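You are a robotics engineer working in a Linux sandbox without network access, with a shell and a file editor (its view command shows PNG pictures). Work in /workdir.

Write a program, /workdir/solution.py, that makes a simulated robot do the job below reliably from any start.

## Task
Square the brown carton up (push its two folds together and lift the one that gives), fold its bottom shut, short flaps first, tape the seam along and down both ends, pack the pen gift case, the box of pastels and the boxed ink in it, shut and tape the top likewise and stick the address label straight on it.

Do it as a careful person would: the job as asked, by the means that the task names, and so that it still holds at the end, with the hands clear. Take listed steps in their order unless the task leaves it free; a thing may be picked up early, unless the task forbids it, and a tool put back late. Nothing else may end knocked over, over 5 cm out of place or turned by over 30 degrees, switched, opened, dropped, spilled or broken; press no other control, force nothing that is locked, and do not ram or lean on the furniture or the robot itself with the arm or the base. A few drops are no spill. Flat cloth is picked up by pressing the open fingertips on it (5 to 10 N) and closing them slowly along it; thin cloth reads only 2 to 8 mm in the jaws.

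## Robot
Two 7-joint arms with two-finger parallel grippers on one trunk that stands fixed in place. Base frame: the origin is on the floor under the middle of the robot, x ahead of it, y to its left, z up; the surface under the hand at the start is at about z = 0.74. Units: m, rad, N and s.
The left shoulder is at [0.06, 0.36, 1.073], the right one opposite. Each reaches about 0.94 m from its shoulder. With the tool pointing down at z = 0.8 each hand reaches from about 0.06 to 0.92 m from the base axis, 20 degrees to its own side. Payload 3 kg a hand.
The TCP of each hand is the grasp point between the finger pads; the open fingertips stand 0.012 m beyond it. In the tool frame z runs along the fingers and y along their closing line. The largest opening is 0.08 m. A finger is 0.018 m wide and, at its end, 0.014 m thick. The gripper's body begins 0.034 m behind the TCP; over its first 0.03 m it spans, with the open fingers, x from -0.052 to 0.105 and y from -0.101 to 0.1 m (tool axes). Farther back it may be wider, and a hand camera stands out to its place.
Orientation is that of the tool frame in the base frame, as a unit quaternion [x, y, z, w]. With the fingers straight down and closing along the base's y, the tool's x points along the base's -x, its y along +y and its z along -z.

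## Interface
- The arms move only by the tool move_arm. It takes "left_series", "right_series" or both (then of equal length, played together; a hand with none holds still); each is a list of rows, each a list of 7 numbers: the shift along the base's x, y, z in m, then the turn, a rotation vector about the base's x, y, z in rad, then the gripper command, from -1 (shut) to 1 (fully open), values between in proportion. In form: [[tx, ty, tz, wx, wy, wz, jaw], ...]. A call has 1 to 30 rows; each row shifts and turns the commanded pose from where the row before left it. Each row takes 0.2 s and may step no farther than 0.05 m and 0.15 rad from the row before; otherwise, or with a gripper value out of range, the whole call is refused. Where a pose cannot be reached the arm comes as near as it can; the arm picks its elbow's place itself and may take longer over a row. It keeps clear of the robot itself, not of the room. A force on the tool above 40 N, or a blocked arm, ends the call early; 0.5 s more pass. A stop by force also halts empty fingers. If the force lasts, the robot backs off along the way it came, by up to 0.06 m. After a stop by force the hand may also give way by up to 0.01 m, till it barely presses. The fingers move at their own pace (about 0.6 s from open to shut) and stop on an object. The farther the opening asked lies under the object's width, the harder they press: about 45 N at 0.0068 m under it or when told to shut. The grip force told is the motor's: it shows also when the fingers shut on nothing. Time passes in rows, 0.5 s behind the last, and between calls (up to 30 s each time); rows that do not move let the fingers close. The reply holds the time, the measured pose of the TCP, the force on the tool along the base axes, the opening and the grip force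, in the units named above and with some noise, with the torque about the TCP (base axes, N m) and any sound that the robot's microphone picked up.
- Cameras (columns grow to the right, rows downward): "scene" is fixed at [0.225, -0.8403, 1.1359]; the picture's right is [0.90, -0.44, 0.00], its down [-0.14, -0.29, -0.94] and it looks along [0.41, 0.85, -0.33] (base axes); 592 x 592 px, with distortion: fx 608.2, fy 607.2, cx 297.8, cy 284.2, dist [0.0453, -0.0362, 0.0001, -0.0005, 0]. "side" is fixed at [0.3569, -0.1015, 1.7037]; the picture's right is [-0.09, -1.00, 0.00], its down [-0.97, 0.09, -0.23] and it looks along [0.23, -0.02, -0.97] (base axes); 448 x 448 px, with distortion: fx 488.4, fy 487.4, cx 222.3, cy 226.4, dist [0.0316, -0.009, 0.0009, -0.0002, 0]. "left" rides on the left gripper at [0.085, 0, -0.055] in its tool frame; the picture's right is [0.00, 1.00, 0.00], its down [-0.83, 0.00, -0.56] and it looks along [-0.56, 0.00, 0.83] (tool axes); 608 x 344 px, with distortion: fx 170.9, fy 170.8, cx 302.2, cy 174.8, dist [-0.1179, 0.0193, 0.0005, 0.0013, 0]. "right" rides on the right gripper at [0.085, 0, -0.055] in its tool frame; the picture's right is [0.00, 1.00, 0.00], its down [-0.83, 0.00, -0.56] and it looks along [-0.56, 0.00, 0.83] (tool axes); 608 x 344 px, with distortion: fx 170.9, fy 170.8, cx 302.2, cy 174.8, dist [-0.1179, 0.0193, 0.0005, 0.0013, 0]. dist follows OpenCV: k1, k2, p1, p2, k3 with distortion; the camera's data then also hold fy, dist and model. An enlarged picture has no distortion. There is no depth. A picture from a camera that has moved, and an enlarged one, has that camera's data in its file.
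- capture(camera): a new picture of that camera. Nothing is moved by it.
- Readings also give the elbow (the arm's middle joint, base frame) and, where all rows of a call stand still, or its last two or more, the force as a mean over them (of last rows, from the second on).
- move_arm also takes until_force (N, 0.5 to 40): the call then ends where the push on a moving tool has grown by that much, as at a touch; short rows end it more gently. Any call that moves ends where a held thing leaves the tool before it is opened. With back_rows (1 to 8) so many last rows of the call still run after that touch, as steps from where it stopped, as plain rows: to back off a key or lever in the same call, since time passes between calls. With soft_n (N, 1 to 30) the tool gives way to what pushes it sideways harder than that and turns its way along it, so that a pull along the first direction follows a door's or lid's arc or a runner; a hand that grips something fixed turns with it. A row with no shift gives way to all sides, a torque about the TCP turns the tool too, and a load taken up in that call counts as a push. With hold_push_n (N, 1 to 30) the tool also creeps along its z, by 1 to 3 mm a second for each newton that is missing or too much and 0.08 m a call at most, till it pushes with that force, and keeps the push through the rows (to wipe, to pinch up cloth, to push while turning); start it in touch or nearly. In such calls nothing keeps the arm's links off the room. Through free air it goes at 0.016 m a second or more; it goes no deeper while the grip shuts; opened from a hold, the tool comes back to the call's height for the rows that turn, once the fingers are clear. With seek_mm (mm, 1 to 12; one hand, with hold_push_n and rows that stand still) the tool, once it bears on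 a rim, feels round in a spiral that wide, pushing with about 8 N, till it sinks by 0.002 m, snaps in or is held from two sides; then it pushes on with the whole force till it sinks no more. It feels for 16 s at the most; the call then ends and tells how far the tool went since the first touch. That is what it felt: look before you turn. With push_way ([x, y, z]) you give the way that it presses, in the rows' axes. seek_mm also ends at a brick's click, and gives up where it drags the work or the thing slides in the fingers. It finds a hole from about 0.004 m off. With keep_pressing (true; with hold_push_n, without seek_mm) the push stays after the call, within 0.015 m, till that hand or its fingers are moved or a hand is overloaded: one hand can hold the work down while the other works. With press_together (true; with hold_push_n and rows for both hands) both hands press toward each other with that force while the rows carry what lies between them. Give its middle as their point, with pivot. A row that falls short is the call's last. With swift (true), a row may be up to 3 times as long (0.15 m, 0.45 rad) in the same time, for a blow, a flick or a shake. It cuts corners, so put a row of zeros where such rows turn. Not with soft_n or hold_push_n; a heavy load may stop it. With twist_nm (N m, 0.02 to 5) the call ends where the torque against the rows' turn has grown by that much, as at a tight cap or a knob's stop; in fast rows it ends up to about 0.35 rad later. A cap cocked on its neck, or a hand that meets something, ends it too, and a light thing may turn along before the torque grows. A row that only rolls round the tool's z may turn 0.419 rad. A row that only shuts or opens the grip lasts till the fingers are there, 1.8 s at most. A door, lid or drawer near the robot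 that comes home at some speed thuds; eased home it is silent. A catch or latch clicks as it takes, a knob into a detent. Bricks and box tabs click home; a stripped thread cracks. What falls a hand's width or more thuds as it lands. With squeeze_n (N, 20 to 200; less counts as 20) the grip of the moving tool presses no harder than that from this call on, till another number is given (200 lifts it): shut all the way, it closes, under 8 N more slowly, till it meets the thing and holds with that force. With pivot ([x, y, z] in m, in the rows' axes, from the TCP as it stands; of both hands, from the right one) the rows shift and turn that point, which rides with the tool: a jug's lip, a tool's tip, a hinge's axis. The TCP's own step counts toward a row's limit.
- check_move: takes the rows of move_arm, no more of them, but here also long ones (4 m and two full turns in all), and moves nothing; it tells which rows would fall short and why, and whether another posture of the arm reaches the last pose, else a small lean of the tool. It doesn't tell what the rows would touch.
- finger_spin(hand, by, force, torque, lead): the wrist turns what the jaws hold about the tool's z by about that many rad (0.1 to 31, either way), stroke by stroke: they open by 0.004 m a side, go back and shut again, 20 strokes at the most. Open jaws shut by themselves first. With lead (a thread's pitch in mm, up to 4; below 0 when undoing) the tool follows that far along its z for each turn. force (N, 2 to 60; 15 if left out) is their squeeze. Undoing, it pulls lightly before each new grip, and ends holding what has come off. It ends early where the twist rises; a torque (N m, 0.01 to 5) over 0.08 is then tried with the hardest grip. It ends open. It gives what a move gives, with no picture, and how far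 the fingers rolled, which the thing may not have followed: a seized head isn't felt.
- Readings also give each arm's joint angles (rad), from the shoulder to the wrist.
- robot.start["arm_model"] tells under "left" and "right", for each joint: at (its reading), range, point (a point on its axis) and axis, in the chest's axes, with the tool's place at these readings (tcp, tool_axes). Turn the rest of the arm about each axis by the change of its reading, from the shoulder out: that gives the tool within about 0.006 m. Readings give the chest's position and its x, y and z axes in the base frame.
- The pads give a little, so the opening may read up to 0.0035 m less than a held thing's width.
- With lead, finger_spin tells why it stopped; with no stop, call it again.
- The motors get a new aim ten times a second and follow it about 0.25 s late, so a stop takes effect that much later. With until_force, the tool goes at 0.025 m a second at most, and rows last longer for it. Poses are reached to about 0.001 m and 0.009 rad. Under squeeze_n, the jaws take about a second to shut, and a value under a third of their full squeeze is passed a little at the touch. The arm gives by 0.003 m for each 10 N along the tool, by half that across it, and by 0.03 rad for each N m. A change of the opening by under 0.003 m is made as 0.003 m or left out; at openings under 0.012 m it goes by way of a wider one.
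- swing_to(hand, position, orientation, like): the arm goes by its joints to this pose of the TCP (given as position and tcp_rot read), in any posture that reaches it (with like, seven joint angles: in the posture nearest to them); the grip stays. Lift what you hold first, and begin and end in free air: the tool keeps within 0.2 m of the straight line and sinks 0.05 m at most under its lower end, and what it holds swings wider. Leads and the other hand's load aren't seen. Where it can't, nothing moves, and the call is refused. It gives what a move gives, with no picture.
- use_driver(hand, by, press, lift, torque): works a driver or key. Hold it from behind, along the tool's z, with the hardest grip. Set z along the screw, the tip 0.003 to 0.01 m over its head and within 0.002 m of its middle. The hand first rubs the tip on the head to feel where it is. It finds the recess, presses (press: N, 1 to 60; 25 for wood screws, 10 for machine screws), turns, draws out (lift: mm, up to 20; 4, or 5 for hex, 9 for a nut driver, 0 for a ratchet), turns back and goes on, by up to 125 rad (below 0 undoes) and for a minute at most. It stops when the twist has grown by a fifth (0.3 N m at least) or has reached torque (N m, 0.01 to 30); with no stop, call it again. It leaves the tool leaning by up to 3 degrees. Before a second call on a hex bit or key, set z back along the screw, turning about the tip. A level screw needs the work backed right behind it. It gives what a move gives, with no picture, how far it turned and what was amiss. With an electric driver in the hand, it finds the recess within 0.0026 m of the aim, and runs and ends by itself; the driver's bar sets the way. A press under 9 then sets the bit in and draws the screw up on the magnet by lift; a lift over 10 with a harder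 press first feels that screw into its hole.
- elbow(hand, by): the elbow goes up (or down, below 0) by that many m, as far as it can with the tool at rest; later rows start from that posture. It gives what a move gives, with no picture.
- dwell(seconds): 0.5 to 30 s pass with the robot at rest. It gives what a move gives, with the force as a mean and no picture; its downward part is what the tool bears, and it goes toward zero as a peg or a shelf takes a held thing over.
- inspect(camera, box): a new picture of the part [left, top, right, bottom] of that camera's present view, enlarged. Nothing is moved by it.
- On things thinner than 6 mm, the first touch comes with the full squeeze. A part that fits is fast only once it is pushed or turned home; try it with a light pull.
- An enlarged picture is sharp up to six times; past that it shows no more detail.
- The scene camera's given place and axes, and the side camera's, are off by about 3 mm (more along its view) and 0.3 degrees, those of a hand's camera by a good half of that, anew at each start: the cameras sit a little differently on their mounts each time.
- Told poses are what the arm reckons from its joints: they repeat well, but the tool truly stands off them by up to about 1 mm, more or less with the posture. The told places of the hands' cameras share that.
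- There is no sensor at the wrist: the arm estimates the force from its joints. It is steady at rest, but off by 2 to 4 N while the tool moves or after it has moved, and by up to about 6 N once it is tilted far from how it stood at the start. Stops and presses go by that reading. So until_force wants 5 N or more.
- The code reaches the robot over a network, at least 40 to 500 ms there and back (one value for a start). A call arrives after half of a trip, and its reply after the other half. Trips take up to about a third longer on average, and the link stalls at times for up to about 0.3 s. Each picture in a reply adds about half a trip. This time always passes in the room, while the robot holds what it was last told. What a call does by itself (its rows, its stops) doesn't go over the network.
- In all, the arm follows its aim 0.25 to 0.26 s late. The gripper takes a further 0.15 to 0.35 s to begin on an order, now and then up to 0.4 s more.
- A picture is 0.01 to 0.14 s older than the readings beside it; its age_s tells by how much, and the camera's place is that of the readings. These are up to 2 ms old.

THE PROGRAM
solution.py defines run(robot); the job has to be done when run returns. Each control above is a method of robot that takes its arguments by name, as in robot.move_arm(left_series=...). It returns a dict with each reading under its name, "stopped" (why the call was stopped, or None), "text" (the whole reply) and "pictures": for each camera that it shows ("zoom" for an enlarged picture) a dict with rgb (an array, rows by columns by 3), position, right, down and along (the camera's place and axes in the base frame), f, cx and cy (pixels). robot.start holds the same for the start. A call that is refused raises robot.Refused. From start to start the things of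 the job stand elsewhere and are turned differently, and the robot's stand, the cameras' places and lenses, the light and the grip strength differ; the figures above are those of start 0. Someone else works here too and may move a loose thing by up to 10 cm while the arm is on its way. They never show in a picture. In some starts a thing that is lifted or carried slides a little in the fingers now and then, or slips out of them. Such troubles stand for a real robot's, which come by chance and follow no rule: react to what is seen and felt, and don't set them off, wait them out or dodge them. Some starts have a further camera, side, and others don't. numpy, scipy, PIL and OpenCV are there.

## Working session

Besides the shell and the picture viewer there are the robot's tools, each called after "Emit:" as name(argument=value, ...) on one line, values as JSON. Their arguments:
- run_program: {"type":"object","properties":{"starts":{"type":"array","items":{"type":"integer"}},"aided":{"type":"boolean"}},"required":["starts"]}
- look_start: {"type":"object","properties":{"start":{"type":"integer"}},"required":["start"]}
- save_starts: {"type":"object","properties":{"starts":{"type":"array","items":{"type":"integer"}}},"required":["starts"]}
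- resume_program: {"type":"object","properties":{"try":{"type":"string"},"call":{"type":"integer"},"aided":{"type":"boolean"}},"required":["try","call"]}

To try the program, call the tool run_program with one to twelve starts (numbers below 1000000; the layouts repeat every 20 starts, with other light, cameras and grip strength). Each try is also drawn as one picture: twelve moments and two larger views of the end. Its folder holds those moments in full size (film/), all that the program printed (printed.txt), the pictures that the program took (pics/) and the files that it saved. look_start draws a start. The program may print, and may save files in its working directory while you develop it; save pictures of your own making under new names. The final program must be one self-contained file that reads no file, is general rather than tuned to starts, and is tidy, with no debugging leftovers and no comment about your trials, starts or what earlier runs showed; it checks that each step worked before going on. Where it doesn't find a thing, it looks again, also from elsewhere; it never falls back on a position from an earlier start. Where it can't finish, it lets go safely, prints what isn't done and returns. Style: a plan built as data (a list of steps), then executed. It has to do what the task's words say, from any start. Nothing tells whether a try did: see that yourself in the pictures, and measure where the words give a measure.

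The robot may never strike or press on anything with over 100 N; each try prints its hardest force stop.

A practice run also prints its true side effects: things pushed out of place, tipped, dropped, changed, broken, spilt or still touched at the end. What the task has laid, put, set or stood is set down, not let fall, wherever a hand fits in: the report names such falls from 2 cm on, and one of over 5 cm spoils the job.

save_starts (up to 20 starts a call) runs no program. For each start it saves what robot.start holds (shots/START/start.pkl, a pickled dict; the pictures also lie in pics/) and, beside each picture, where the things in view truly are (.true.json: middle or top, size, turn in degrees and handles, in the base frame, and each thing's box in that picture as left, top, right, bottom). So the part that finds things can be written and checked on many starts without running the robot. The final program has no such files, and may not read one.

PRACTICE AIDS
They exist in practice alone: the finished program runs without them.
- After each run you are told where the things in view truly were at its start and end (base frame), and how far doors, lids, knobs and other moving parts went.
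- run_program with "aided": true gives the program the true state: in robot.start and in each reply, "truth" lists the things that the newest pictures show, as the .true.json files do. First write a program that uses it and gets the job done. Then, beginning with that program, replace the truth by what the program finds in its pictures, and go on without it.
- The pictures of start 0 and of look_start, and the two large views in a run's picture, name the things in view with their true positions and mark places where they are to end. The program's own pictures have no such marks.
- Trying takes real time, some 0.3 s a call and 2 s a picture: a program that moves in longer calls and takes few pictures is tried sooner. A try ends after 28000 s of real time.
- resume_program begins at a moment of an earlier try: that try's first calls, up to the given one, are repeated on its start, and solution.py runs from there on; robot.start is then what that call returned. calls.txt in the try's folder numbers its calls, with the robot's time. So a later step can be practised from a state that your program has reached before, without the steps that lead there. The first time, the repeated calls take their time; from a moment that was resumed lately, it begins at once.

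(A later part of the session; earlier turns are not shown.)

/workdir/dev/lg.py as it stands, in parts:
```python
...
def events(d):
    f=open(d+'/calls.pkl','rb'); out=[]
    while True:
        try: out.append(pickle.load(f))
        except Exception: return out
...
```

View /workdir/tmp/v.png

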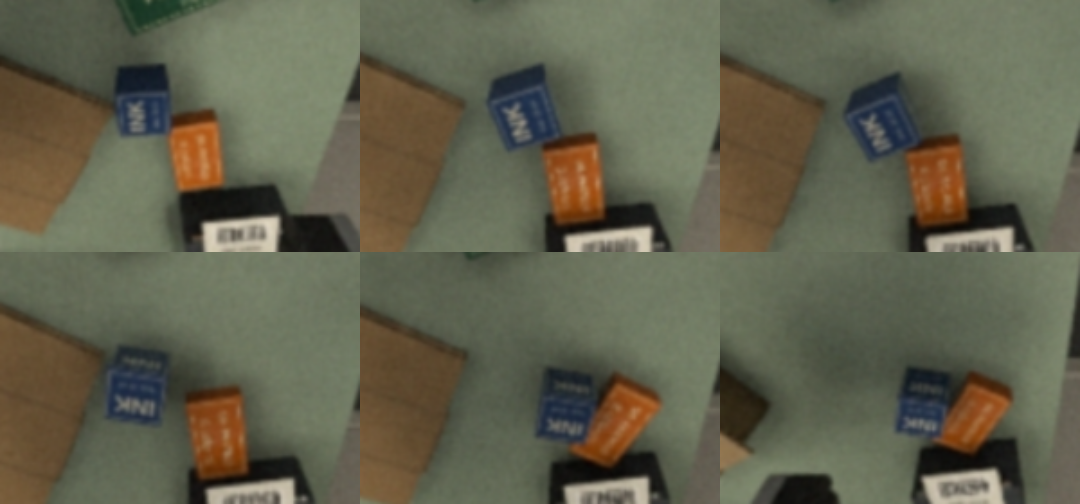

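```bash
cd /workdir && cat tmp/t16.py; cat dev/lay.py | head -30; cat > tmp/t23.py <<'E'
import sys,glob; sys.path.insert(0,'dev'); import lg, numpy as np
for d in sorted(glob.glob('runs/11[45]_*')+glob.glob('runs/12[16]*')):
    ev=lg.events(d); last={}; step=0; o=[]; seen=set(); S=[x['result'] for k,n,x in ev if k=='search'][:8]
    for r in S:
        if isinstance(r,list) and len(r)==2 and r[1]: last[{.155:'pen case',.092:'pastels',.048:'ink'}[r[1][0]]]=r[0]
    for k,n,x in ev:
        if k=='step': step=x[0]
        if k=='find' and x['args'][0] in last:
            nm=x['args'][0]; p=x['result'][0]
            if step>5 and nm not in seen: seen.add(nm); o.append(round(1000*np.hypot(p[0]-last[nm][0],p[1]-last[nm][1])))
            last[nm]=p
    if o: print(d[5:],o,end='; ')
E
python tmp/t23.py; python dev/lg.py 126_start47 | grep -B4 -A1 trouble | cut -c1-260
```

```text
"""a good moved by up to 10 cm: does the planner find a way?"""
exec(open('/workdir/tmp/t9.py').read().split("if __name__")[0])
from multiprocessing import Pool
def case(i):
    rng=np.random.default_rng(i); c=sc[i%20]; r=room(c); name=list(GOODS)[rng.integers(3)]; th=r.loose[name]
    pts=face_balls(standing(th.size),0.01)
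    for _ in range(200):
        a,d=rng.uniform(0,360),rng.uniform(0.04,0.1); sp=Spot(th.spot.x+d*cos(a),th.spot.y+d*sin(a),th.spot.yaw+rng.uniform(-15,15))
        if r.table.supports(sp,0.03) and clearance(placed(sp,pts),r.besides(name))>0.002: break
    r.loose[name]=th._replace(spot=sp); t=time.time()
    wk=r.working_spot(WK); sq=r.squaring_spot(SQ,wk); way=r.drag_way(Spot(*c['fl']),sq.moved(FLAT_HALF))
    busy=np.vstack([placed(sq,SQ.low),placed(wk,WK.low)]+[placed(p,FLAT_BALLS) for p in way]); o=''; worst=1
    for n,w,h in r.clearing(busy,wk):
        hr=hand_room(h.hand,h.pose,w,r.besides(n)); worst=min(worst,hr)
        o+=f" {n[:3]}({(w[-1].x-w[0].x)*100:.0f},{(w[-1].y-w[0].y)*100:.0f},{w[-1].yaw-w[0].yaw:.0f} {'pinch' if h.pinch else 'press'}{np.degrees(np.arccos(-h.pose.R[2,2])):.0f} r{1000*hr:.0f})"; r.loose[n]=r.loose[n]._replace(spot=w[-1])
    G=[r.room_of(n,r.loose[n],busy,wk) for n in GOODS]
    return min(worst,*G),time.time()-t,f"{i} {name[:3]}{o} G"+' '.join(f'{1000*g:.0f}' for g in G)
if __name__=='__main__':
    res=Pool().map(case,range(int(sys.argv[1])),1)
    for w,t,o in res:
        if w<0.002: print(o,f'{t:.0f}s')
    print(sum(w<0 for w,_,_ in res),'bad; time',np.percentile([t for _,t,_ in res],[50,90,100]).round())
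import json,glob,numpy as np,cv2,sys
sys.path.insert(0,'/workdir/dev')
from ortho import load,project
def things(s):
    T={}
    for f in glob.glob(f'/workdir/shots/{s}/pics/*.true.json'):
        for t in json.load(open(f))['things']: T[t['name']]=t
    return T
if __name__=='__main__':
    tiles=[]
    res=0.004
    xs=np.arange(1.1,0.15,-res); ys=np.arange(0.55,-0.95,-res)
    Xg,Yg=np.meshgrid(xs,ys,indexing='ij'); P=np.stack([Xg,Yg,0*Xg+0.74],-1)
    for s in range(20):
        im=np.zeros(P.shape,'u1'); best=np.zeros(P.shape[:2])-9
        for n in('left','right'):
            c=load(f'/workdir/shots/{s}/pics/000_{n}.png'); uv,z=project(c,P); d=P-c['position']; r=np.hypot(d@c['right'],d@c['down'])/z
            ok=(z>0)&(r<2.3)&(uv[...,0]>0)&(uv[...,0]<607)&(uv[...,1]>0)&(uv[...,1]<343); sc=np.where(ok,-np.linalg.norm(d,axis=-1),-9)
            w=cv2.remap(c['rgb'],uv[...,0].astype('f4'),uv[...,1].astype('f4'),cv2.INTER_LINEAR); m=sc>best; im[m]=w[m]; best[m]=sc[m]
        im=np.ascontiguousarray(im)
        px=lambda p:(int((0.55-p[1])/res),int((1.1-p[0])/res))
        for x in(0.3,0.5,0.7,0.9):
            for y in(-0.8,-0.6,-0.4,-0.2,0,0.2,0.4): cv2.circle(im,px((x,y)),2 if (x,y)!=(0.5,0) else 4,(255,255,0),-1)
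        cv2.putText(im,str(s),(3,15),0,0.6,(255,255,255),2)
        tiles.append(im)
    out=np.vstack([np.hstack(tiles[i:i+4]) for i in range(0,20,4)]); cv2.imwrite('/workdir/tmp/v.png',out[...,::-1]); print(out.shape)
114_start22 [5, 0, 1]; 114_start33 [1, 0, 6]; 115_start24 [4, 3, 9]; 121_start23 [4, 5, 0]; 121_start41 [30, 1, 3]; 121_start42 [4, 1]; 121_start46 [1, 1, 0]; 126_start40 [2, 0, 4]; 126_start45 [2, 1, 3]; 126_start47 [4, 1, 4]; 126_start49 [3, 2, 3]; 126_start50 [5, 0, 0]; 126_start51 [3, 2, 1]; 126_start52 [3, 1, 1]; 126_start54 [0, 0, 1]; 126_start55 [3, 2, 1]; 126_start56 [5, 0, 3]; 126_start57 [6, 91]; 300 [641] hover:1384<take_good |L 424,188,847 F2,-1,0
   301 hover pastels (.454,.167,327.5)
302 [642] take_good:1689<pack |L 424,186,792 F1,-1,1
303 [644] take_good:1690<pack |L 425,187,778 F0,0,1 SHORT l row 3 (row 3: joint 6 at its end (1 is at the shoulder); short by 0.00
## 303 [644] trouble ('pack the pastels', 'left hand out of reach, approached as far as the arm can: row 3 (row 3: joint 6 at its end (1 is at the shoulder); short by 0.005 m and 0.0 rad)')
305 [646] back_off:1792 |L 410,197,814 F2,0,-1 |R 420,-560,1120 F0,0,1
```

```bash
cd /workdir && wc -l src/*.py && cat src/f_room.py
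```

```text
  209 src/a_base.py
  163 src/b_vision.py
  217 src/c_motion.py
  232 src/d_find.py
  215 src/e_poses.py
  208 src/f_room.py
  621 src/g_job.py
 1865 total


# ---------------------------------------------------------------- room to work

Solid = namedtuple("Solid", "middle R half")
MARGIN, SCANT = 0.012, 0.006                # room that is sought, and room that will do


def solid(spot, low, high, lean=0.0):
    R = spot.R @ turn(Y, lean)
    return Solid(spot.world([0, 0, 0]) + R @ (vec(*low) + high) / 2, R, (vec(*high) - low) / 2)


def solids_of(name, thing):
    if name == GUN:
        boxes = [((-0.058, -0.012, 0), (0.075, 0.03, 0.046)), ((0.075, -0.032, 0), (0.185, 0.082, 0.058)), ((0.185, -0.055, 0), (0.25, 0.01, 0.058))]
    elif name == FLAT:
        boxes = [((-FLAT_HALF, -OPEN_END, 0), (FLAT_HALF, OPEN_END, 0.008))]
    elif name == CARTON:
        boxes = [((-HALF_L, -HALF_W, 0), (HALF_L, HALF_W, SHUT_END + OPEN_END)), ((-HALF_L, -HALF_W - FLAP, 0.09), (HALF_L, HALF_W + FLAP, 0.12))]
    else:
        boxes = [(vec(*thing.size) * (-0.5, -0.5, 0), vec(*thing.size) * (0.5, 0.5, 1))]
    return [solid(thing.spot, *box) for box in boxes]


def placed(spot, balls):
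    return np.c_[spot.world(balls[:, :3]), balls[:, 3]]


def clearance(balls, solids):
    """The least distance between balls and solids; below 0 where they overlap."""
    gaps = [1.0]
    for middle, R, half in solids:
        beyond = abs((balls[:, :3] - middle) @ R) - half
        gaps.append((np.linalg.norm(np.maximum(beyond, 0), axis=1) + np.minimum(beyond.max(1), 0) - balls[:, 3]).min())
    return min(gaps)


def face_balls(faces, spacing=0.03):
    """Faces as a net of points."""
    nets = []
    for corner, next_a, _, next_b in faces:
        a, b = (np.linspace(corner * 0, end - corner, 2 + int(np.linalg.norm(end - corner) / spacing)) for end in (next_a, next_b))
        nets.append((corner + a[:, None] + b).reshape(-1, 3))
    points = np.vstack(nets)
    return np.c_[points, np.zeros(len(points))]


FLAT_BALLS = face_balls(FLAT_FACES[-1:])


def hand_room(hand, pose, spots, solids):
    """The least room that a hand has in a pose, and above it, in each of these frames."""
    balls = np.vstack([hand_balls(shifted(pose, up * Z)) for up in (0, 0.035, 0.07)])
    turned = max(abs(nearest(spot.yaw + bearing(pose.R[:, 0]) - MIDDLE_BEARING[hand], 0)) for spot in spots)
    return min(clearance(np.vstack([placed(spot, balls) for spot in spots]), solids), 0.002 * (145 - turned),
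               *(reach_margin(hand, spot, [pose]) for spot in spots))


class Sweep:
    """The space that a part of the job takes, in its own frame."""

    def __init__(self, left=(), right=(), faces=(), gun=()):
        self.poses = {"left": list(left), "right": [*right, *gun]}
        self.foreign = np.vstack([*map(hand_balls, left), *map(gun_balls, gun)])  # to the right arm
        balls = np.vstack([self.foreign, *map(hand_balls, self.poses["right"]), *map(face_balls, faces)])
        self.balls = balls[balls[:, 2] - balls[:, 3] < LEAFLET[2]]
        self.low = self.balls[self.balls[:, 2] - self.balls[:, 3] < 0.08]

    def reach(self, spot):
        return min(reach_margin(hand, spot, poses) for hand, poses in self.poses.items() if poses)


def turning_sweep(quarters):
    ways, faces, heading = {hand: [] for hand in HANDS}, [], np.eye(3)
    for quarter in quarters:
        for hand, way in both(clamp, *[(quarter, *case) for case in ((0.025, 0), (0, 0), (0, 0.5), (0, 1), (0.025, 1))]).items():
            ways[hand] += [Pose(heading @ pose.p, heading @ pose.R, pose.width) for pose in way]
        faces += [resting(quarter.before.centred() @ (heading @ quarter.attitude(share)).T) for share in (0, 0.33, 0.67, 1)]
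        heading = heading @ quarter.heading(1)
    return ways, faces


def squaring_sweep():
    ways, faces = turning_sweep([STAND_UP])
    along = (SLIDE + LENGTH / 2) * X
    return Sweep([beside_fold(-1, 0.016, 0.002), backstop(86, vec(SLIDE, 0, 0.006)), *[shifted(pose, along) for pose in ways["left"]]],
                 [beside_fold(1, 0.016, 0.002), *[fold_on_fingers(*case) for case in ((LIFTED, 0.02), (32, 0), (50, 0.3 * SLIDE), (64, SLIDE), (86, SLIDE))],
                  shifted(fold_under_hand(122), SLIDE * X), *[shifted(pose, along) for pose in ways["right"]]],
                 [FLAT_FACES + FLAT_HALF * X, *[part + along for part in faces]])


def working_sweep():
    ways, faces = turning_sweep([TIP_OVER, SET_UPRIGHT])
    shapes = (BOTTOM_UP, UPRIGHT)
    for more in (both(on_short_flap, *product(shapes, (-15, 146))), both(on_long_flap, *product(shapes, (-15, 90))),
                 both(on_long_flap, (UPRIGHT, -95, 0, 0.024), (UPRIGHT, -132, 0, 0, True)),
                 both(over_end, *[(shape, *place) for shape in shapes for place in OVER_ENDS])):
        ways = {hand: ways[hand] + more[hand] for hand in HANDS}
    taping = ((-0.135, 0.1, -8), (-0.135, -0.05, -8), (0.1, 0.005, 50), (0.126, 0.005, 68), (0.126, -0.04, 68), (0.135, -0.043, 42))
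    left = [*(astride_flaps(shape, *case) for shape in shapes for case in ((35, 0.04, 0.05), (90, 0.04), (90, -0.065))),
            *(shifted(in_carton(name), up * Z) for name in GOODS for up in (0, 0.1)), *(shifted(pose, -np.median(LABEL_PUSHES) * X) for pose in LAYING + LEAVING)]
    return Sweep(ways["left"] + left, ways["right"],
                 faces + [UPRIGHT.flaps(SPLAYED, 0).faces()], [gun_at(shape, *place) for shape in shapes for place in taping])


class Room:
    """What stands on the table, and where the work fits in."""

    def __init__(self, table, leaflet, label):
        self.table, self.label = table, label
        half = vec(*FEEDER) / 2
        self.fixed = [solid(leaflet.moved(-0.013), (0, -0.26, 0), (0.15, 0.26, np.hypot(LEAFLET[0], LEAFLET[2])), np.degrees(np.arctan2(LEAFLET[0], LEAFLET[2]))),
                      solid(label.moved(0.026), half * (-1, -1, 0), half * (1, 1, 2)),
                      solid(label, (-LABEL[0] / 2, -LABEL[1] / 2, FEEDER[2] - 0.004), (0, LABEL[1] / 2, FEEDER[2] + 0.002))]
        self.loose = {}

    def besides(self, *names):
        return self.fixed + [part for name, thing in self.loose.items() if name not in names for part in solids_of(name, thing)]

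    def margin_at(self, sweep, spot):
        """The least room to spare: to the fixed things, to the arms' reach and to the right shoulder."""
        foreign = np.vstack([placed(spot, sweep.foreign), *(np.r_[wrist, WRIST_RADIUS] for wrist in wrists("left", spot, sweep.poses["left"]))])
        return min(clearance(placed(spot, sweep.balls), self.fixed), sweep.reach(spot) + MARGIN, shoulder_room(foreign))

    def best_spot(self, sweep, spots, near):
        """Of these spots, one with room to spare that has few loose things in the way."""
        loose = [solids_of(name, self.loose[name]) for name in (GUN, *GOODS)]

        def merit(spot):
            low = placed(spot, sweep.low)
            gaps = np.array([clearance(low, parts) for parts in loose])
            return 10 * min(self.margin_at(sweep, spot), 0.025) + 0.5 * np.minimum(gaps, 0.02).sum() - 0.2 * spot.distance(near)

        return max(spots, key=merit)

    def working_spot(self, sweep):
        grid = product(np.arange(0.12, 0.28, 0.015), np.arange(0.28, 0.58, 0.02), range(200, 221, 5))
        return self.best_spot(sweep, [Spot(self.table.front + x, self.table.left - y, yaw) for x, y, yaw in grid], Spot(0.5, self.table.left - 0.43, 0))

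    def squaring_spot(self, sweep, working):
        grid = product(np.arange(0.12, 0.24, 0.015), np.arange(0.18, 0.46, 0.015))
        spots = [Spot(self.table.front + x, self.table.left - y, SQUARING_YAW) for x, y in grid]
        return self.best_spot(sweep, spots, Spot(working.x, self.table.left - 0.26, 0))

    def drag_way(self, start, end):
        """Spots on a way for the flat carton that keeps it clear of other things."""
        solids, end = self.besides(GUN, FLAT), end._replace(yaw=nearest(end.yaw, start.yaw))

        def way(share, turned, nearer):
            x, y, _ = start.toward(end, share)
            via = Spot(max(x - nearer, self.table.front + 0.08), y, start.toward(end, turned).yaw)
            return [a.toward(b, part) for a, b in ((start, via), (via, end)) for part in (0.25, 0.5, 0.75, 1)]

        ways = [way(*choice) for choice in product((0.5, 1, 0), (0.5, 0, 1), (0, 0.04))]
        return max(ways, key=lambda spots: sum(min(clearance(placed(spot, FLAT_BALLS), solids), 0.015) for spot in spots))

    def drag_holds(self, way):
        solids = self.besides(FLAT)
        return [max(holds_on_flat(hand, way), key=lambda hold: min(hand_room(hold.hand, hold.pose, way, solids), MARGIN)) for hand in HANDS]

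    def grasp(self, name, good, carton):
        """The frame in which the left hand best takes a good to pack it, and the room that it has there."""
        solids = self.besides(FLAT, CARTON, *list(GOODS)[:list(GOODS).index(name) + 1]) + solids_of(CARTON, Thing(carton))
        spots = [good.spot.moved(yaw=yaw) for yaw in range(0, 360, symmetry(good))]
        rooms = [(spot, hand_room("left", on_good(name, good.size), [spot], solids)) for spot in spots]
        return max(rooms, key=lambda room: min(room[1], MARGIN) - 1e-5 * abs(nearest(room[0].yaw - 130, 0)))

    def room_of(self, name, thing, busy, carton):
        """How well a loose thing stands: clear of the work, and so that it can be packed."""
        room = clearance(busy, solids_of(name, thing))
        return room if name == GUN or room < 0 else min(room, self.grasp(name, thing, carton)[1])

    def parking(self, name, busy, carton):
        """The shortest slide that gives a loose thing room, as spots on its way and the hold for it."""
        thing, solids, best = self.loose[name], self.besides(name), (-1.0, None, None)
        outline = np.vstack([face_balls(block(-half, half) + middle - TABLE * Z) for middle, _, half in solids_of(name, thing._replace(spot=BASE))])
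        steps = np.arange(-0.24, 0.25, 0.02)
        for x, y, yaw in sorted(product(steps, steps, (0, -25, 25, -50, 50)), key=lambda move: np.hypot(*move[:2]) + 0.001 * abs(move[2])):
            end = Spot(thing.spot.x + x, thing.spot.y + y, thing.spot.yaw + yaw)
            if not all(self.table.supports(part.middle) for part in solids_of(name, thing._replace(spot=end))):
                continue
            room = self.room_of(name, thing._replace(spot=end), busy, carton)
            if room > best[0]:
                way = [thing.spot.toward(end, share) for share in (0, 0.25, 0.5, 0.75, 1)]
                gaps = [clearance(placed(spot, outline), solids) for spot in way]
                room = min(room, gaps[-1], min(gaps[1:]) + MARGIN - min(gaps[0], SCANT), MARGIN)
                choices = [(min(room, hand_room(hold.hand, hold.pose, way, solids) + SCANT), way, hold) for hold in holds_on(name, thing.size)]
                best = max(best, *choices, key=lambda choice: choice[0])
            if best[0] >= MARGIN:
                break
        return best[1:]

    def clearing(self, busy, carton):
        """The slides that give the gun and the goods room: of each the name, the way and the hold."""
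        before, plans = self.loose, []
        for order in permutations(GOODS):
            self.loose, slides = dict(before), []
            for name in (GUN, *order):
                if self.room_of(name, self.loose[name], busy, carton) < SCANT:
                    way, hold = self.parking(name, busy, carton)
                    self.loose[name] = self.loose[name]._replace(spot=way[-1])
                    slides.append((name, way, hold))
            plans.append((min(self.room_of(name, self.loose[name], busy, carton) for name in GOODS), slides))
            if plans[-1][0] >= SCANT:
                break
        self.loose = before
        return max(plans, key=lambda plan: plan[0])[1]
```

```bash
cd /workdir && cat src/e_poses.py
```

```text
# ---------------------------------------------------------------- hand poses

TIP, BACKSTOP = (0, 0, 0.012), (-0.008, 0, 0.009)   # points of the fingers, in the tool's axes

# Squaring, in a frame at the fold that stays down, x along the carton.
SQUARING_YAW = -90
LIFTED = 11                                 # the angle at which the lifted fold stays
SLIDE = 0.11                                # how far the carton is slid along while it rises


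def leaned(lean, camera):
    return turn(Y, -lean) @ tool(-Z, camera)


def beside_fold(side, gap, height):
    """Fingers on end beside one of the flat carton's two folds."""
    return touching(vec(FLAT_HALF + side * (FLAT_HALF + gap), 0, height), leaned(9.5 + side / 2, side * X), TIP, 0.05)


def arc(angle):
    return WIDTH * vec(cos(angle), 0, sin(angle))


def rising_fold(angle):
    return vec(LENGTH, 0, 2 * BOARD) + arc(angle)


def fold_on_fingers(angle, along=0.0, up=0.0):
    """The right fingers' flanks against the rising fold."""
    return touching(rising_fold(angle) + vec(along, 0, up), leaned(np.interp(angle, (40, 85), (10, 35)), X), (-0.0105, 0, -0.018), 0.05)


def fold_under_hand(angle, up=0.0):
    """The right hand's heel on the top wall, with its fingers behind the fold."""
    return touching(rising_fold(angle) + vec(-0.0545, 0, up), leaned(np.interp(angle, (104, 135), (35, 56)), X), (-0.052, 0, -0.05), 0.05)


def backstop(angle, point):
    """The left fingers behind the other fold, which lean away as the wall rises."""
    up = np.interp(angle, (32, 44, 60, 76), (0, 0.0035, 0.0065, 0.014))
    return touching(point + up * Z, leaned(np.interp(angle, (44, 60, 76), (9, 14, 34)), -X), BACKSTOP, 0.05)


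# All further poses are in a frame under the carton's middle, x along the carton.
class Quarter(namedtuple("Quarter", "before after axis angle grip roll tilts swing")):
    """A quarter turn between both hands. The left wrist can't point along its arm, so the carton may be swung round meanwhile."""

    def heading(self, share):
        return turn(Z, self.swing * min(1, 2.5 * share))

    def attitude(self, share):
        return self.heading(share) @ turn(self.axis, share * self.angle)


STAND_UP = Quarter(LYING, BOTTOM_UP, X, -90, vec(0, -0.018, 0.04), 20, (0, 0), 0)
TIP_OVER = Quarter(BOTTOM_UP.flaps(90, 90), ON_END, Y, 90, vec(-0.02, 0, 0.01), -50, (33, 0), -30)
SET_UPRIGHT = Quarter(ON_END, UPRIGHT, Y, 90, vec(-0.034, 0, 0.018), -78, (0, 8), 0)


def clamp(side, quarter, gap, share=0.0, lift=0.0):
    """Fingertips on two opposite walls, at a share of the quarter turn."""
    Q, tilt = quarter.attitude(share), np.interp(share, (0, 0.4, 1), (quarter.tilts[0] * (side < 0), 0, quarter.tilts[1]))
    out, camera = side * Q @ quarter.axis, Q @ turn(quarter.axis, quarter.roll) @ Z
    point = (depth(quarter.before.centred() @ Q.T) + lift) * Z + Q @ quarter.grip + (quarter.axis @ (HALF_L, HALF_W, 0) + gap) * out
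    return touching(point, tool(-cos(tilt) * out - sin(tilt) * camera, cos(tilt) * camera - sin(tilt) * out), (0.008, 0, 0.0115), 0.035)


def level_lookout(side, quarter):
    out = side * quarter.heading(1) @ quarter.axis
    return Pose((quarter.axis @ (HALF_L, HALF_W, 0) + 0.07) * out + 0.3 * Z, tool(-out, Z), 0.08)


def flap_point(hinge, angle, radius, thickness):
    """(outward, up) of a point on a flap, from its wall's line and the carton's middle."""
    return thickness * cos(angle) - radius * sin(angle), hinge + radius * cos(angle) + thickness * sin(angle)


def on_short_flap(side, shape, angle, up=0.0):
    """One finger behind a short flap, the other outside the carton."""
    out, height = flap_point(SHORT_HINGE, angle, np.interp(angle, (0, 90, 135), (0.06, 0.043, 0.038)), 0.0096)
    width = np.interp(angle, (10, 65), (0.014, 0.08))
    point = vec(side * (HALF_L - BOARD / 2 + out), -0.035 if shape.lower == OPEN else -0.01, shape.middle + height + up)
    R = leaned((side > 0) * np.interp(angle, (10, 70), (8, 4)), -Y)
    return touching(point, R, (0, -side * np.sign(R[0, 1]) * (width / 2 + 0.007), 0.005), width)


def on_long_flap(side, shape, angle, up=0.0, away=0.0, inside=False):
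    """Both fingers on the outside of a long flap, or on its inside."""
    face = -1 if inside else 1
    out, height = flap_point(LONG_HINGE, angle, np.interp(-angle if inside else angle, (-85, -50, 0, 90), (0.064, 0.056, 0.056, 0.046)), 0.0076 * face)
    lean = 20 if inside else np.interp(angle, (-45, -15), (26, 22))
    point = vec(side * 0.04, side * (HALF_W - BOARD / 2 + out + away), shape.middle + height + up)
    return touching(point, turn(X, -side * lean) @ tool(-Z, side * Y), (-0.003 * face, 0, 0.0055), 0.08)


def astride_flaps(shape, angle, along, up=0.0):
    """One of the left fingers on each long flap."""
    out, height = flap_point(LONG_HINGE, angle, 0.052, BOARD / 2)
    width = min(2 * (HALF_W - BOARD / 2 + out), 0.08) if along > 0 else 0.06
    return touching(vec(along, 0, shape.middle + height + up), leaned(-8 if along > 0 else 10, X), TIP, width)


BESIDE_GUN = Pose(vec(-0.015, -0.2, TRAVEL), down(0), 0.08)


def gun_at(shape, along, up, lean, aside=0.0):
    """The right hand's pose that has the gun's roller there, from the middle of the carton's top."""
    toward_roller, toward_blade = vec(-sin(lean), 0, -cos(lean)), vec(-cos(lean), 0, sin(lean))
    R = np.stack([toward_roller, toward_blade, np.cross(toward_roller, toward_blade)], 1)
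    return Pose(vec(along, aside, shape.middle + SHUT_END + up) + R @ (GUN_GRIP.p - GUN_ROLLER), R @ GUN_GRIP.R, 0.0)


def gun_beside(shape):
    return gun_at(shape, 0, 0.1, 0, 0.12)


def gun_balls(pose):
    R = pose.R @ GUN_GRIP.R.T
    return np.c_[pose.p + (GUN_BALLS[:, :3] - GUN_GRIP.p) @ R.T, GUN_BALLS[:, 3]]


def on_gun(up=0.0, width=0.055):
    """In the frame of the lying gun."""
    return Pose(GUN_GRIP.p + (GUN_HEIGHT + up) * Z, GUN_GRIP.R, width)


def carrying_gun(spot):
    """In the base frame: the gun as it lies at that spot, but raised and drawn back."""
    return Pose(vec(0.45, spot.y, TRAVEL), spot.R @ GUN_GRIP.R, 0.0)


OVER_ENDS = [(0.135, 0.0, 0.08), (0.135, 0.04, 0.12)]


def over_end(side, shape, along, aside, up):
    """A hand's camera beyond an end of the carton, looking back at it."""
    return Pose(vec(side * along, side * aside, shape.middle + SHUT_END + up), down(90 - 90 * side), 0.08)


LABEL_ASIDE = -0.022                        # from the seam; the leaflet shows the label on one flap
LABEL_PUSHES = (0, 0.02, 0.03, 0.04, 0.05)  # how far the carton may be pushed away to give the left wrist room


def at_near_end(gap, up=0.0):
    return touching(vec(HALF_L + gap, 0, 0.068 + up), leaned(-8, X), (-0.009, 0, 0.012), 0.08)


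def label_hand(point, way, width, slant=41):
    """The left fingers one over the other, slanting down along a way."""
    return Pose(point, tool(cos(slant) * way - sin(slant) * Z, np.cross(Z, way)), width)


def at_feeder(ahead, up, width=0.0):
    """In the frame of the label on its feeder."""
    return label_hand(vec(ahead, 0, FEEDER[2] + up), X, width)


def laying_label(along, up, slant=41, width=0.0):
    return label_hand(vec(along, LABEL_ASIDE, 2 * SHUT_END + up), -X, width, slant)


# The label's free end comes down first. Then the lower finger slides out from under the other end.
LAYING = [laying_label(*place) for place in ((0.02, 0.12), (0.018, 0.082), (0.03, 0.066), (0.042, 0.048), (0.05, 0.032), (0.052, 0.026))]
LEAVING = [laying_label(*place, 0.008) for place in ((0.066, 0.026, 46), (0.078, 0.03, 51), (0.082, 0.05, 58))]


def dabbing(along, up):
    return touching(vec(along, 0, 2 * SHUT_END + up), down(0), TIP, 0.03)


# Packing. A good is taken near its end, slantwise, so that its other end hangs low in the carton.
Packing = namedtuple("Packing", "end above pitch place yaw")
PACKING = {"pen case": Packing(0.066, 0.004, 13, vec(-0.047, 0.021, 0.069), 10),
           "pastels": Packing(0.036, 0.004, 25, vec(0.045, -0.017, 0.069), -170),
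           "ink": Packing(0.0, -0.008, 0, vec(-0.003, -0.016, 0.075), 0)}


def on_good(name, size):
    """In the good's frame."""
    end, above, pitch = PACKING[name][:3]
    return Pose(vec(-end, 0, size[2] + above), leaned(pitch, X), size[1] + 0.022)


def in_carton(name):
    return Pose(PACKING[name].place, down(PACKING[name].yaw), 0.0)


# A thing is slid over the table between the fingers, or under their tips.
Hold = namedtuple("Hold", "hand pose pinch")


def holds_on_flat(hand, way):
    """The two hands stand side by side when the flat carton has turned half of the way."""
    side, across = SIDES[hand], -90 - (way[0].yaw + way[-1].yaw) / 2
    points = [np.clip((offset + side * 0.125) * turn(Z, across) @ X, (-1, -0.1, 0), (1, 0.1, 0)) + 0.02 * Z for offset in (0.03, 0)]
    return [Hold(hand, Pose(point, down(across + 90 - side * camera), 0.02), False) for point in points for camera in (90, 110, 125, 70)]


def on_flap(shape):
    return Hold("right", Pose(vec(0, HALF_W - BOARD / 2, shape.middle + OPEN_END - 0.018), down(0), 0.05), True)


def holds_on(name, size):
    if name == GUN:
        return [Hold("right", on_gun(), True)]
    length, width, height = size
    if height > width:
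        holds = [(Pose(height * Z, down(0), width + 0.022), True)]
    else:
        holds = [(Pose((height + 0.002) * Z, down(0), width + 0.022), True), (Pose((height + TIP[2]) * Z, down(90), 0.045), False)]
    holds += [(Pose(vec(0.012 - length / 2, 0, max(height - 0.012, 0.024)), leaned(lean, X), width + 0.016), True) for lean in (0, 25, 50)]
    return [Hold(hand, Pose(turn(Z, yaw) @ pose.p, turn(Z, yaw) @ pose.R, pose.width), pinch)
            for pose, pinch in holds for hand in HANDS for yaw in range(0, 360, 90 if length == width else 180)]
```

```bash
cd /workdir && sed -n 1,330p src/g_job.py
```

```text
# ---------------------------------------------------------------- taping

GUN_SQUEEZE = 30                            # N
Place = namedtuple("Place", "along up lean twist", defaults=(0,))


class Strip:
    """One strip of tape: up the far end, along the seam toward the robot and down the near end.

    A place of the gun gives where its roller is (mm from the middle of the carton's top), how the gun leans
    and how far the hand is twisted on the handle. A weak grip gives way before the roller presses hard
    enough for the tape to stick; twisted, it bears more.
    """
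    TOP = 9                                 # mm: the roller's height when it presses on the top
    LEG = -35                               # mm: where the tape ends, clear of the other strip

    def __init__(self, body, carton):
        self.body, self.frame, self.shape = body, carton.spot, carton.shape
        self.twist = np.interp(body.readings["right_grasp_force"], (20, GUN_SQUEEZE), (15, 4))
        self.slid = 0.0                     # mm: how far the handle has slid through the fingers

    def pose(self, along, up, lean, twist=0):
        pose = gun_at(self.shape, (along + self.slid * sin(lean)) / 1000, (up + self.slid * cos(lean)) / 1000, lean)
        return pose._replace(R=turn(Y, twist) @ pose.R)

    def roll(self, *places, step=0.004, swing=3.4):
        """Move the gun through places. Gives what was heard on the way."""
        self.body.heard = ""
        self.body.move(self.frame, step, swing, right=[self.pose(*place) for place in places])
        return self.body.heard

    def feel(self, places, reading, growth):
        """Step the gun through places till a reading has grown by that much. Gives that place."""
        before = []
        for place in places:
            self.roll(place)
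            if before and reading() - np.median(before[:4]) > growth:
                return place
            before.append(reading())
        raise Trouble("the gun's roller meets nothing")

    def feel_wall(self, alongs, up, lean):
        """The wall's push on the roller prises the fingers a little apart."""
        return self.feel([Place(along, up, lean) for along in alongs], lambda: self.body.opening("right"), 0.00015).along

    def flaps(self, along, up, angle=90):
        return astride_flaps(self.shape, angle, along, up)

    def hold_down(self, along):
        for up in np.arange(-0.001, -0.014, -0.0015):
            self.body.move(self.frame, 0.004, left=self.flaps(along, up))
            if self.body.force("left")[2] > 16:
                return
        raise Trouble("the flaps are not under the fingers")

    def approach(self):
        body, frame = self.body, self.frame
        body.travel(frame, left=BESIDE_GUN)
        body.move(frame, 0.018, 4.6, right=[gun_beside(self.shape), self.pose(-137, 100, -8), self.pose(-137, self.LEG, -8)])
        body.reach_under(frame, [self.flaps(0.04, 0.05, 35), self.flaps(0.04, 0.015, 35)])
        body.move(frame, 0.008, left=[self.flaps(0.04, 0, angle) for angle in range(35, 91, 11)])
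        self.hold_down(0.04)

    def up_far_end(self):
        wall = self.feel_wall(np.arange(-124, -90, 2.5), self.LEG, -8)
        heard = self.roll((wall, self.LEG, -8, -self.twist))
        heard += self.roll((wall, -4, -8, -self.twist), (wall, -4, -8), (wall, 14, -8), (wall + 3, 28, -8), (-95, 34, -5))
        require("rip" in heard, "the tape has not stuck to the far end")

    def along_seam(self):
        body, top = self.body, self.TOP
        self.slid = self.feel([Place(-95, up, -5) for up in range(32, -3, -2)], lambda: body.force("right")[2], 5).up - top
        self.roll((-85, top, -2))
        body.move(self.frame, 0.02, left=[self.flaps(0.04, 0.03), shifted(self.flaps(0.04, 0.08), -0.15 * Y)])
        heard = self.roll((-40, top, 3), (0, top, 6), (50, top, 12), (95, top, 20), (100, top - 5, 50), step=0.008, swing=2.6)
        require("rip" in heard, "no tape came off the roll")

    def down_near_end(self):
        body, top, twist = self.body, self.TOP, 0.8 * self.twist
        body.move(self.frame, 0.02, left=[self.flaps(-0.065, 0.08), self.flaps(-0.065, 0.01)])
        self.hold_down(-0.065)
        self.roll((100, top - 7, 68), (107, top - 8, 68), (112, 16, 68), (126, 5, 68))
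        wall = self.feel_wall(np.arange(126, 96, -2.5), -10, 68)
        self.roll((wall, -10, 68, twist), (wall, self.LEG + 2, 68, twist))
        for lean in range(43, 22, -4):
            if "snap" in self.roll((wall + (68 - lean) / 4, self.LEG, lean, twist), step=0.008, swing=5):
                return self.roll((wall + 22, self.LEG, lean), (wall + 20, 40, 32), step=0.01, swing=5)
        raise Trouble("the tape is not cut")

    def withdraw(self):
        """The left hand makes way; then the gun goes up and aside."""
        body, frame = self.body, self.frame
        body.move(frame, 0.02, left=[shifted(body.aimed("left", frame), 0.06 * Z), BESIDE_GUN])
        hand = body.aimed("right", frame)
        low = gun_balls(gun_beside(self.shape))[-1, 2] - gun_balls(hand)[-1, 2]
        body.move(frame, 0.02, 4.6, right=[shifted(hand, max(low - 0.02, 0) * Z), gun_beside(self.shape)])

    def lay(self):
        for part in (self.approach, self.up_far_end, self.along_seam, self.down_near_end, self.withdraw):
            part()


# ---------------------------------------------------------------- the job

class Job:
    """What is known of the table, and the steps of the job."""

    def __init__(self, robot):
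        self.body = Body(robot)
        self.eyes = Eyes(self.body)
        self.room = self.carton = None
        self.working = self.squaring = self.drag = None
        self.gun_spots = {}
        self.taken_from = None

    # ---- looking

    def finder(self, name):
        table = self.room.table
        if name == FLAT:
            return lambda views: find_flat(views, table)
        if name == GUN:
            return lambda views: find_gun(views, table)
        gun = self.room.loose[GUN].spot.moved(*GUN_HUB[:2])     # it has the colours of two goods
        return lambda views: find_good(views, name, lambda point: table.supports(point, 0) and Spot(*point, 0).distance(gun) > 0.2)

    def find(self, name, hand="left"):
        """Look for a loose thing again."""
        spot = self.room.loose[name].spot
        stations, hands = (AROUND, HANDS) if name == FLAT else (CLOSE, (hand,))
        self.room.loose[name] = self.eyes.search(name, self.finder(name), spot.moved(0.07 * (name == GUN)), stations, hands)
        return self.room.loose[name]

    def hover(self, name, hand, pose, spot):
        """Bring a hand over a pose in a loose thing's frame and look once more. Gives that frame."""
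        above = shifted(pose, 0.08 * Z)
        self.body.travel_alone(spot, hand, above, LOW_TRAVEL)
        self.body.move(spot, 0.04, **{hand: above})
        seen = self.finder(name)([self.eyes.view(hand)])
        if not seen:
            return spot
        self.room.loose[name] = seen
        now = seen.spot._replace(yaw=nearest(seen.spot.yaw, spot.yaw, symmetry(seen)))
        require(now.distance(spot) < 0.02 and abs(now.yaw - spot.yaw) < 20, f"the {name} is not where it was")
        return now

    def observe(self, *shapes):
        """Find the squared carton. True if it has the first of these shapes rather than another."""
        near = self.carton.spot
        self.carton = self.eyes.search(CARTON, lambda views: find_carton(views, shapes, near), near, AROUND)
        return self.carton.shape == shapes[0]

    def survey(self):
        def search(what, finder):
            return self.eyes.search(what, finder, Spot(0.42, -0.17, 0), WIDE)

        table = search("table", find_table)
        flat = search(FLAT, lambda views: find_flat(views, table))
        leaflet = search("leaflet", lambda views: find_leaflet(views, table, flat.spot))
        label = search("label", lambda views: find_label(views, FEEDER[2], lambda point: table.supports(point, 0)))
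        self.room = Room(table, leaflet, label)
        self.room.loose[FLAT] = flat
        for name in (GUN, *GOODS):
            self.room.loose[name] = search(name, self.finder(name))
        self.eyes.calibrate(flat.spot)

    # ---- making room

    def slide(self, holds, way):
        """From over a thing at the first spot, take hold of it and slide it through the others."""
        body, start, pinch = self.body, way[0], holds[0].pinch
        poses = {hold.hand: hold.pose for hold in holds}

        def above(height):
            return {hand: shifted(pose, height * Z) for hand, pose in poses.items()}

        body.move(start, 0.04, **above(0.045))
        body.lower(start, **above(0 if pinch else 0.008))
        for hand, deep in above(-0.007).items():
            if pinch:
                require(body.grip(hand, 0.0, squeeze_n=20) > 0.002, "the fingers shut on nothing")
            else:
                require(body.move(start, 0.003, **{hand: deep}, until_force=7), "the fingers met nothing")
        held = {hand: shifted(body.aimed(hand, start), (0 if pinch else -0.0025) * Z) for hand in poses}
        body.move(BASE, 0.008, 2.5, **{hand: [BASE.inside(spot.pose(pose)) for spot in (start, *way)] for hand, pose in held.items()})
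        if pinch:
            body.grip(holds[0].hand, holds[0].pose.width)
        body.move(BASE, **{hand: shifted(body.aimed(hand), 0.06 * Z) for hand in poses})

    def make_room(self):
        room, squaring, working = self.room, squaring_sweep(), working_sweep()
        self.working = room.working_spot(working)
        self.squaring = room.squaring_spot(squaring, self.working)
        drag = room.drag_way(room.loose[FLAT].spot, self.squaring.moved(FLAT_HALF))
        busy = np.vstack([placed(self.squaring, squaring.low), placed(self.working, working.low), *(placed(spot, FLAT_BALLS) for spot in drag)])
        for name, way, hold in room.clearing(busy, self.working):
            require(self.find(name, hold.hand).spot.distance(way[0]) < 0.02, f"the {name} is not where it was")
            self.slide([hold], [self.hover(name, hold.hand, hold.pose, way[0]), *way[1:]])
            if name == GUN:
                self.gun_spots.setdefault("home", room.loose[GUN].spot)
            room.loose[name] = room.loose[name]._replace(spot=way[-1])
            require(self.find(name, hold.hand).spot.distance(way[-1]) < 0.02, f"the {name} did not slide along")
        self.gun_spots["aside"] = room.loose[GUN].spot

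    def place_flat(self):
        goal = self.squaring.moved(FLAT_HALF)
        for _ in range(3):
            flat = self.find(FLAT).spot
            if flat.distance(goal) < 0.012 and abs(nearest(flat.yaw - goal.yaw, 0)) < 4:
                return
            way = [flat, *self.room.drag_way(flat, goal)]
            holds = self.room.drag_holds(way)
            self.body.travel(flat, **{hold.hand: hold.pose for hold in holds})
            self.slide(holds, way)
            self.room.loose[FLAT] = Thing(goal)
        raise Trouble("the flat carton does not come to its place")

    # ---- squaring

    def lift_fold(self, frame):
        """Push the two folds together and lift the right one till the creases give."""
        body = self.body
        body.travel(frame, **pair(beside_fold, 0.016, 0.1))
        body.move(frame, 0.04, **pair(beside_fold, 0.016, 0.04))
        body.lower(frame, left=beside_fold(-1, 0.016, 0.006), right=beside_fold(1, 0.016, 0.0035))
        body.shift("left", -0.012 * Z, 0.002, until_force=6)
        left, right = body.aimed("left", frame), beside_fold(1, 0.002, 0.0035)
        body.move(frame, 0.003, left=shifted(left, 0.014 * X), right=right)
        require((body.force("right", frame) - body.force("left", frame))[0] > 12, "the folds are not between the hands")

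        def lifted(angle, eased):
            return shifted(right, arc(angle) - arc(2) + eased * X)

        body.move(frame, 0.002, right=lifted(12, 0))
        body.move(frame, 0.003, left=shifted(left, 0.009 * X), right=lifted(12, 0.005))
        body.move(frame, 0.008, right=[*(lifted(angle, 0.005) for angle in (18, 24, 30, 35)),
                                       *(lifted(angle, 0.009) for angle in (28, 22, 15)), lifted(15, 0.03)])

    def flank_folds(self, frame, angle):
        """Bring the hands to the folds of a carton that has risen part of the way."""
        def beside(gap, up):
            return {"left": backstop(angle, vec(-gap, 0, 0.007 + up)), "right": fold_on_fingers(angle, 0.02, 0.01 + up)}

        self.body.travel(frame, **beside(0.02, 0.1))
        self.body.move(frame, 0.04, **beside(0.02, 0.04))
        self.body.lower(frame, **beside(0.02, 0))
        self.body.move(frame, 0.003, **beside(BOARD, 0))

    def raise_walls(self, frame, start):
        """Push the lifted fold on from that angle till the walls stand, and past that, so that they spring back to square."""
        body = self.body
        body.move(frame, 0.01, right=[fold_on_fingers(start, 0.02, 0.01), fold_on_fingers(start, 0.008)])
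        if start < 25:
            require(body.move(frame, 0.003, right=fold_on_fingers(start, -0.02), until_force=7), "the fold has not come up")
            frame = frame.moved((body.aimed("right", frame).p - fold_on_fingers(start).p)[0])
        left = body.aimed("left", frame)
        point, angles = left.p + left.R @ BACKSTOP, [angle for angle in (15, 20, 26, 32, 38, 44, 50, 56, 60, 64, 70, 76, 81, 86) if angle > start]
        slides = np.interp(angles, (44, 64), (0, np.clip(frame.local(self.squaring.world(SLIDE * X))[0], 0, SLIDE)))
        body.move(frame, 0.003, right=fold_on_fingers(start, -0.006))
        body.move(frame, 0.007, left=[backstop(angle, point + slide * X) for angle, slide in zip(angles, slides)],
                  right=[fold_on_fingers(angle, slide - 0.005) for angle, slide in zip(angles, slides)])
        frame = frame.moved(slides[-1])
        self.carton = self.carton._replace(spot=frame.moved(LENGTH / 2))
        body.move(frame, 0.003, right=fold_under_hand(86, -0.004))
        require(body.force("right")[2] > 8, "the walls have not come up")
        body.move(frame, 0.005, left=shifted(backstop(86, point), -0.02 * X))
        body.move(frame, 0.02, left=[shifted(backstop(86, point), vec(-back, 0, up)) for back, up in ((0.04, 0.12), (0.2, 0.2))])
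        body.move(frame, 0.008, 3.4, right=[fold_under_hand(angle, np.interp(angle, (97, 115), (-0.004, -0.001))) for angle in range(92, 123, 6)])
        hand = body.aimed("right", frame)
        body.move(frame, 0.003, right=[shifted(hand, arc(angle) - arc(125)) for angle in (130, 135, 140, 145)], until_force=10)
        body.wait(5)
        hand = shifted(body.aimed("right", frame), -arc(135) - 0.001 * Z)
        body.move(frame, 0.008, right=[shifted(hand, arc(angle)) for angle in (130, 124, 118, 112, 106, 100, 95, 90)])
        body.shift("right", 0.01 * Z, 0.003)
        body.move(frame, 0.02, right=[shifted(hand, arc(90) + vec(0.01, 0, 0.03)), shifted(hand, arc(90) + vec(0.1, 0, 0.09))._replace(R=down(0))])

    def square_up(self):
        if self.carton:
            self.observe(*RISING)
        else:
            self.place_flat()
        carton = self.carton or Carton(self.room.loose[FLAT].spot, LYING, 0, (0, 0))
        frame = carton.spot.moved(-(LENGTH + arc(carton.skew)[0]) / 2)
        if carton.skew < 18:
            self.lift_fold(frame)
            self.carton = carton._replace(skew=LIFTED)
        else:
            self.flank_folds(frame, carton.skew)
        self.raise_walls(frame, min(self.carton.skew, 85))
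        self.observe(LYING)
        require(abs(self.carton.skew - 90) < 10, "the carton is not square")
        del self.room.loose[FLAT]

    # ---- turning and folding

    def turn_between_hands(self, quarter):
        body, frame = self.body, self.carton.spot
        body.take_posture("level")
        body.move(frame, 0.04, **pair(level_lookout, quarter))
        body.move(frame, **both(clamp, (quarter, 0.03, 0, 0.08), (quarter, 0.018, 0, 0.02)))
        body.move(frame, 0.015, **pair(clamp, quarter, 0.012))
        require(body.move(frame, 0.002, **pair(clamp, quarter, -0.01), until_force=6), "the carton is not between the hands")
        gap = np.mean([side * (body.aimed(hand, frame).p - clamp(side, quarter, 0).p) @ quarter.axis for hand, side in SIDES.items()]) - 0.0027
        body.move(frame, 0.002, **pair(clamp, quarter, gap))
        body.move(frame, 0.005, **pair(clamp, quarter, gap, 0, 0.02))
        body.move(frame, 0.02, 6.3, **both(clamp, *[(quarter, gap, share, 0.02) for share in np.linspace(0, 1, 19)[1:]]))
        body.move(frame, 0.004, **pair(clamp, quarter, gap, 1))
        self.carton = self.carton._replace(spot=frame.moved(yaw=quarter.swing))
        body.move(frame, 0.005, **pair(clamp, quarter, 0.02, 1))
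        body.move(frame, **pair(clamp, quarter, 0.035, 1, 0.08))
        body.move(frame, **pair(level_lookout, quarter))

    def quarter_turn(self, quarter):
        if not self.observe(quarter.after, quarter.before):
            self.turn_between_hands(quarter)
            require(self.observe(quarter.after, quarter.before), "the carton has not turned over")

    def bring_in_line(self, shape):
        """Slide the carton by a long flap till its seam points at the right shoulder."""
        for _ in range(3):
            self.observe(shape)
            spot = self.carton.spot._replace(yaw=nearest(self.carton.spot.yaw, self.working.yaw + 20, 180))
            self.carton = self.carton._replace(spot=spot)
            if spot.distance(self.working) < 0.012 and abs(spot.yaw - self.working.yaw) < 4:
                return
            self.body.travel_alone(spot, "right", on_flap(shape).pose)
            self.slide([on_flap(shape)], [spot.toward(self.working, share) for share in np.linspace(0, 1, 6)])
            self.carton = self.carton._replace(spot=self.working)
```

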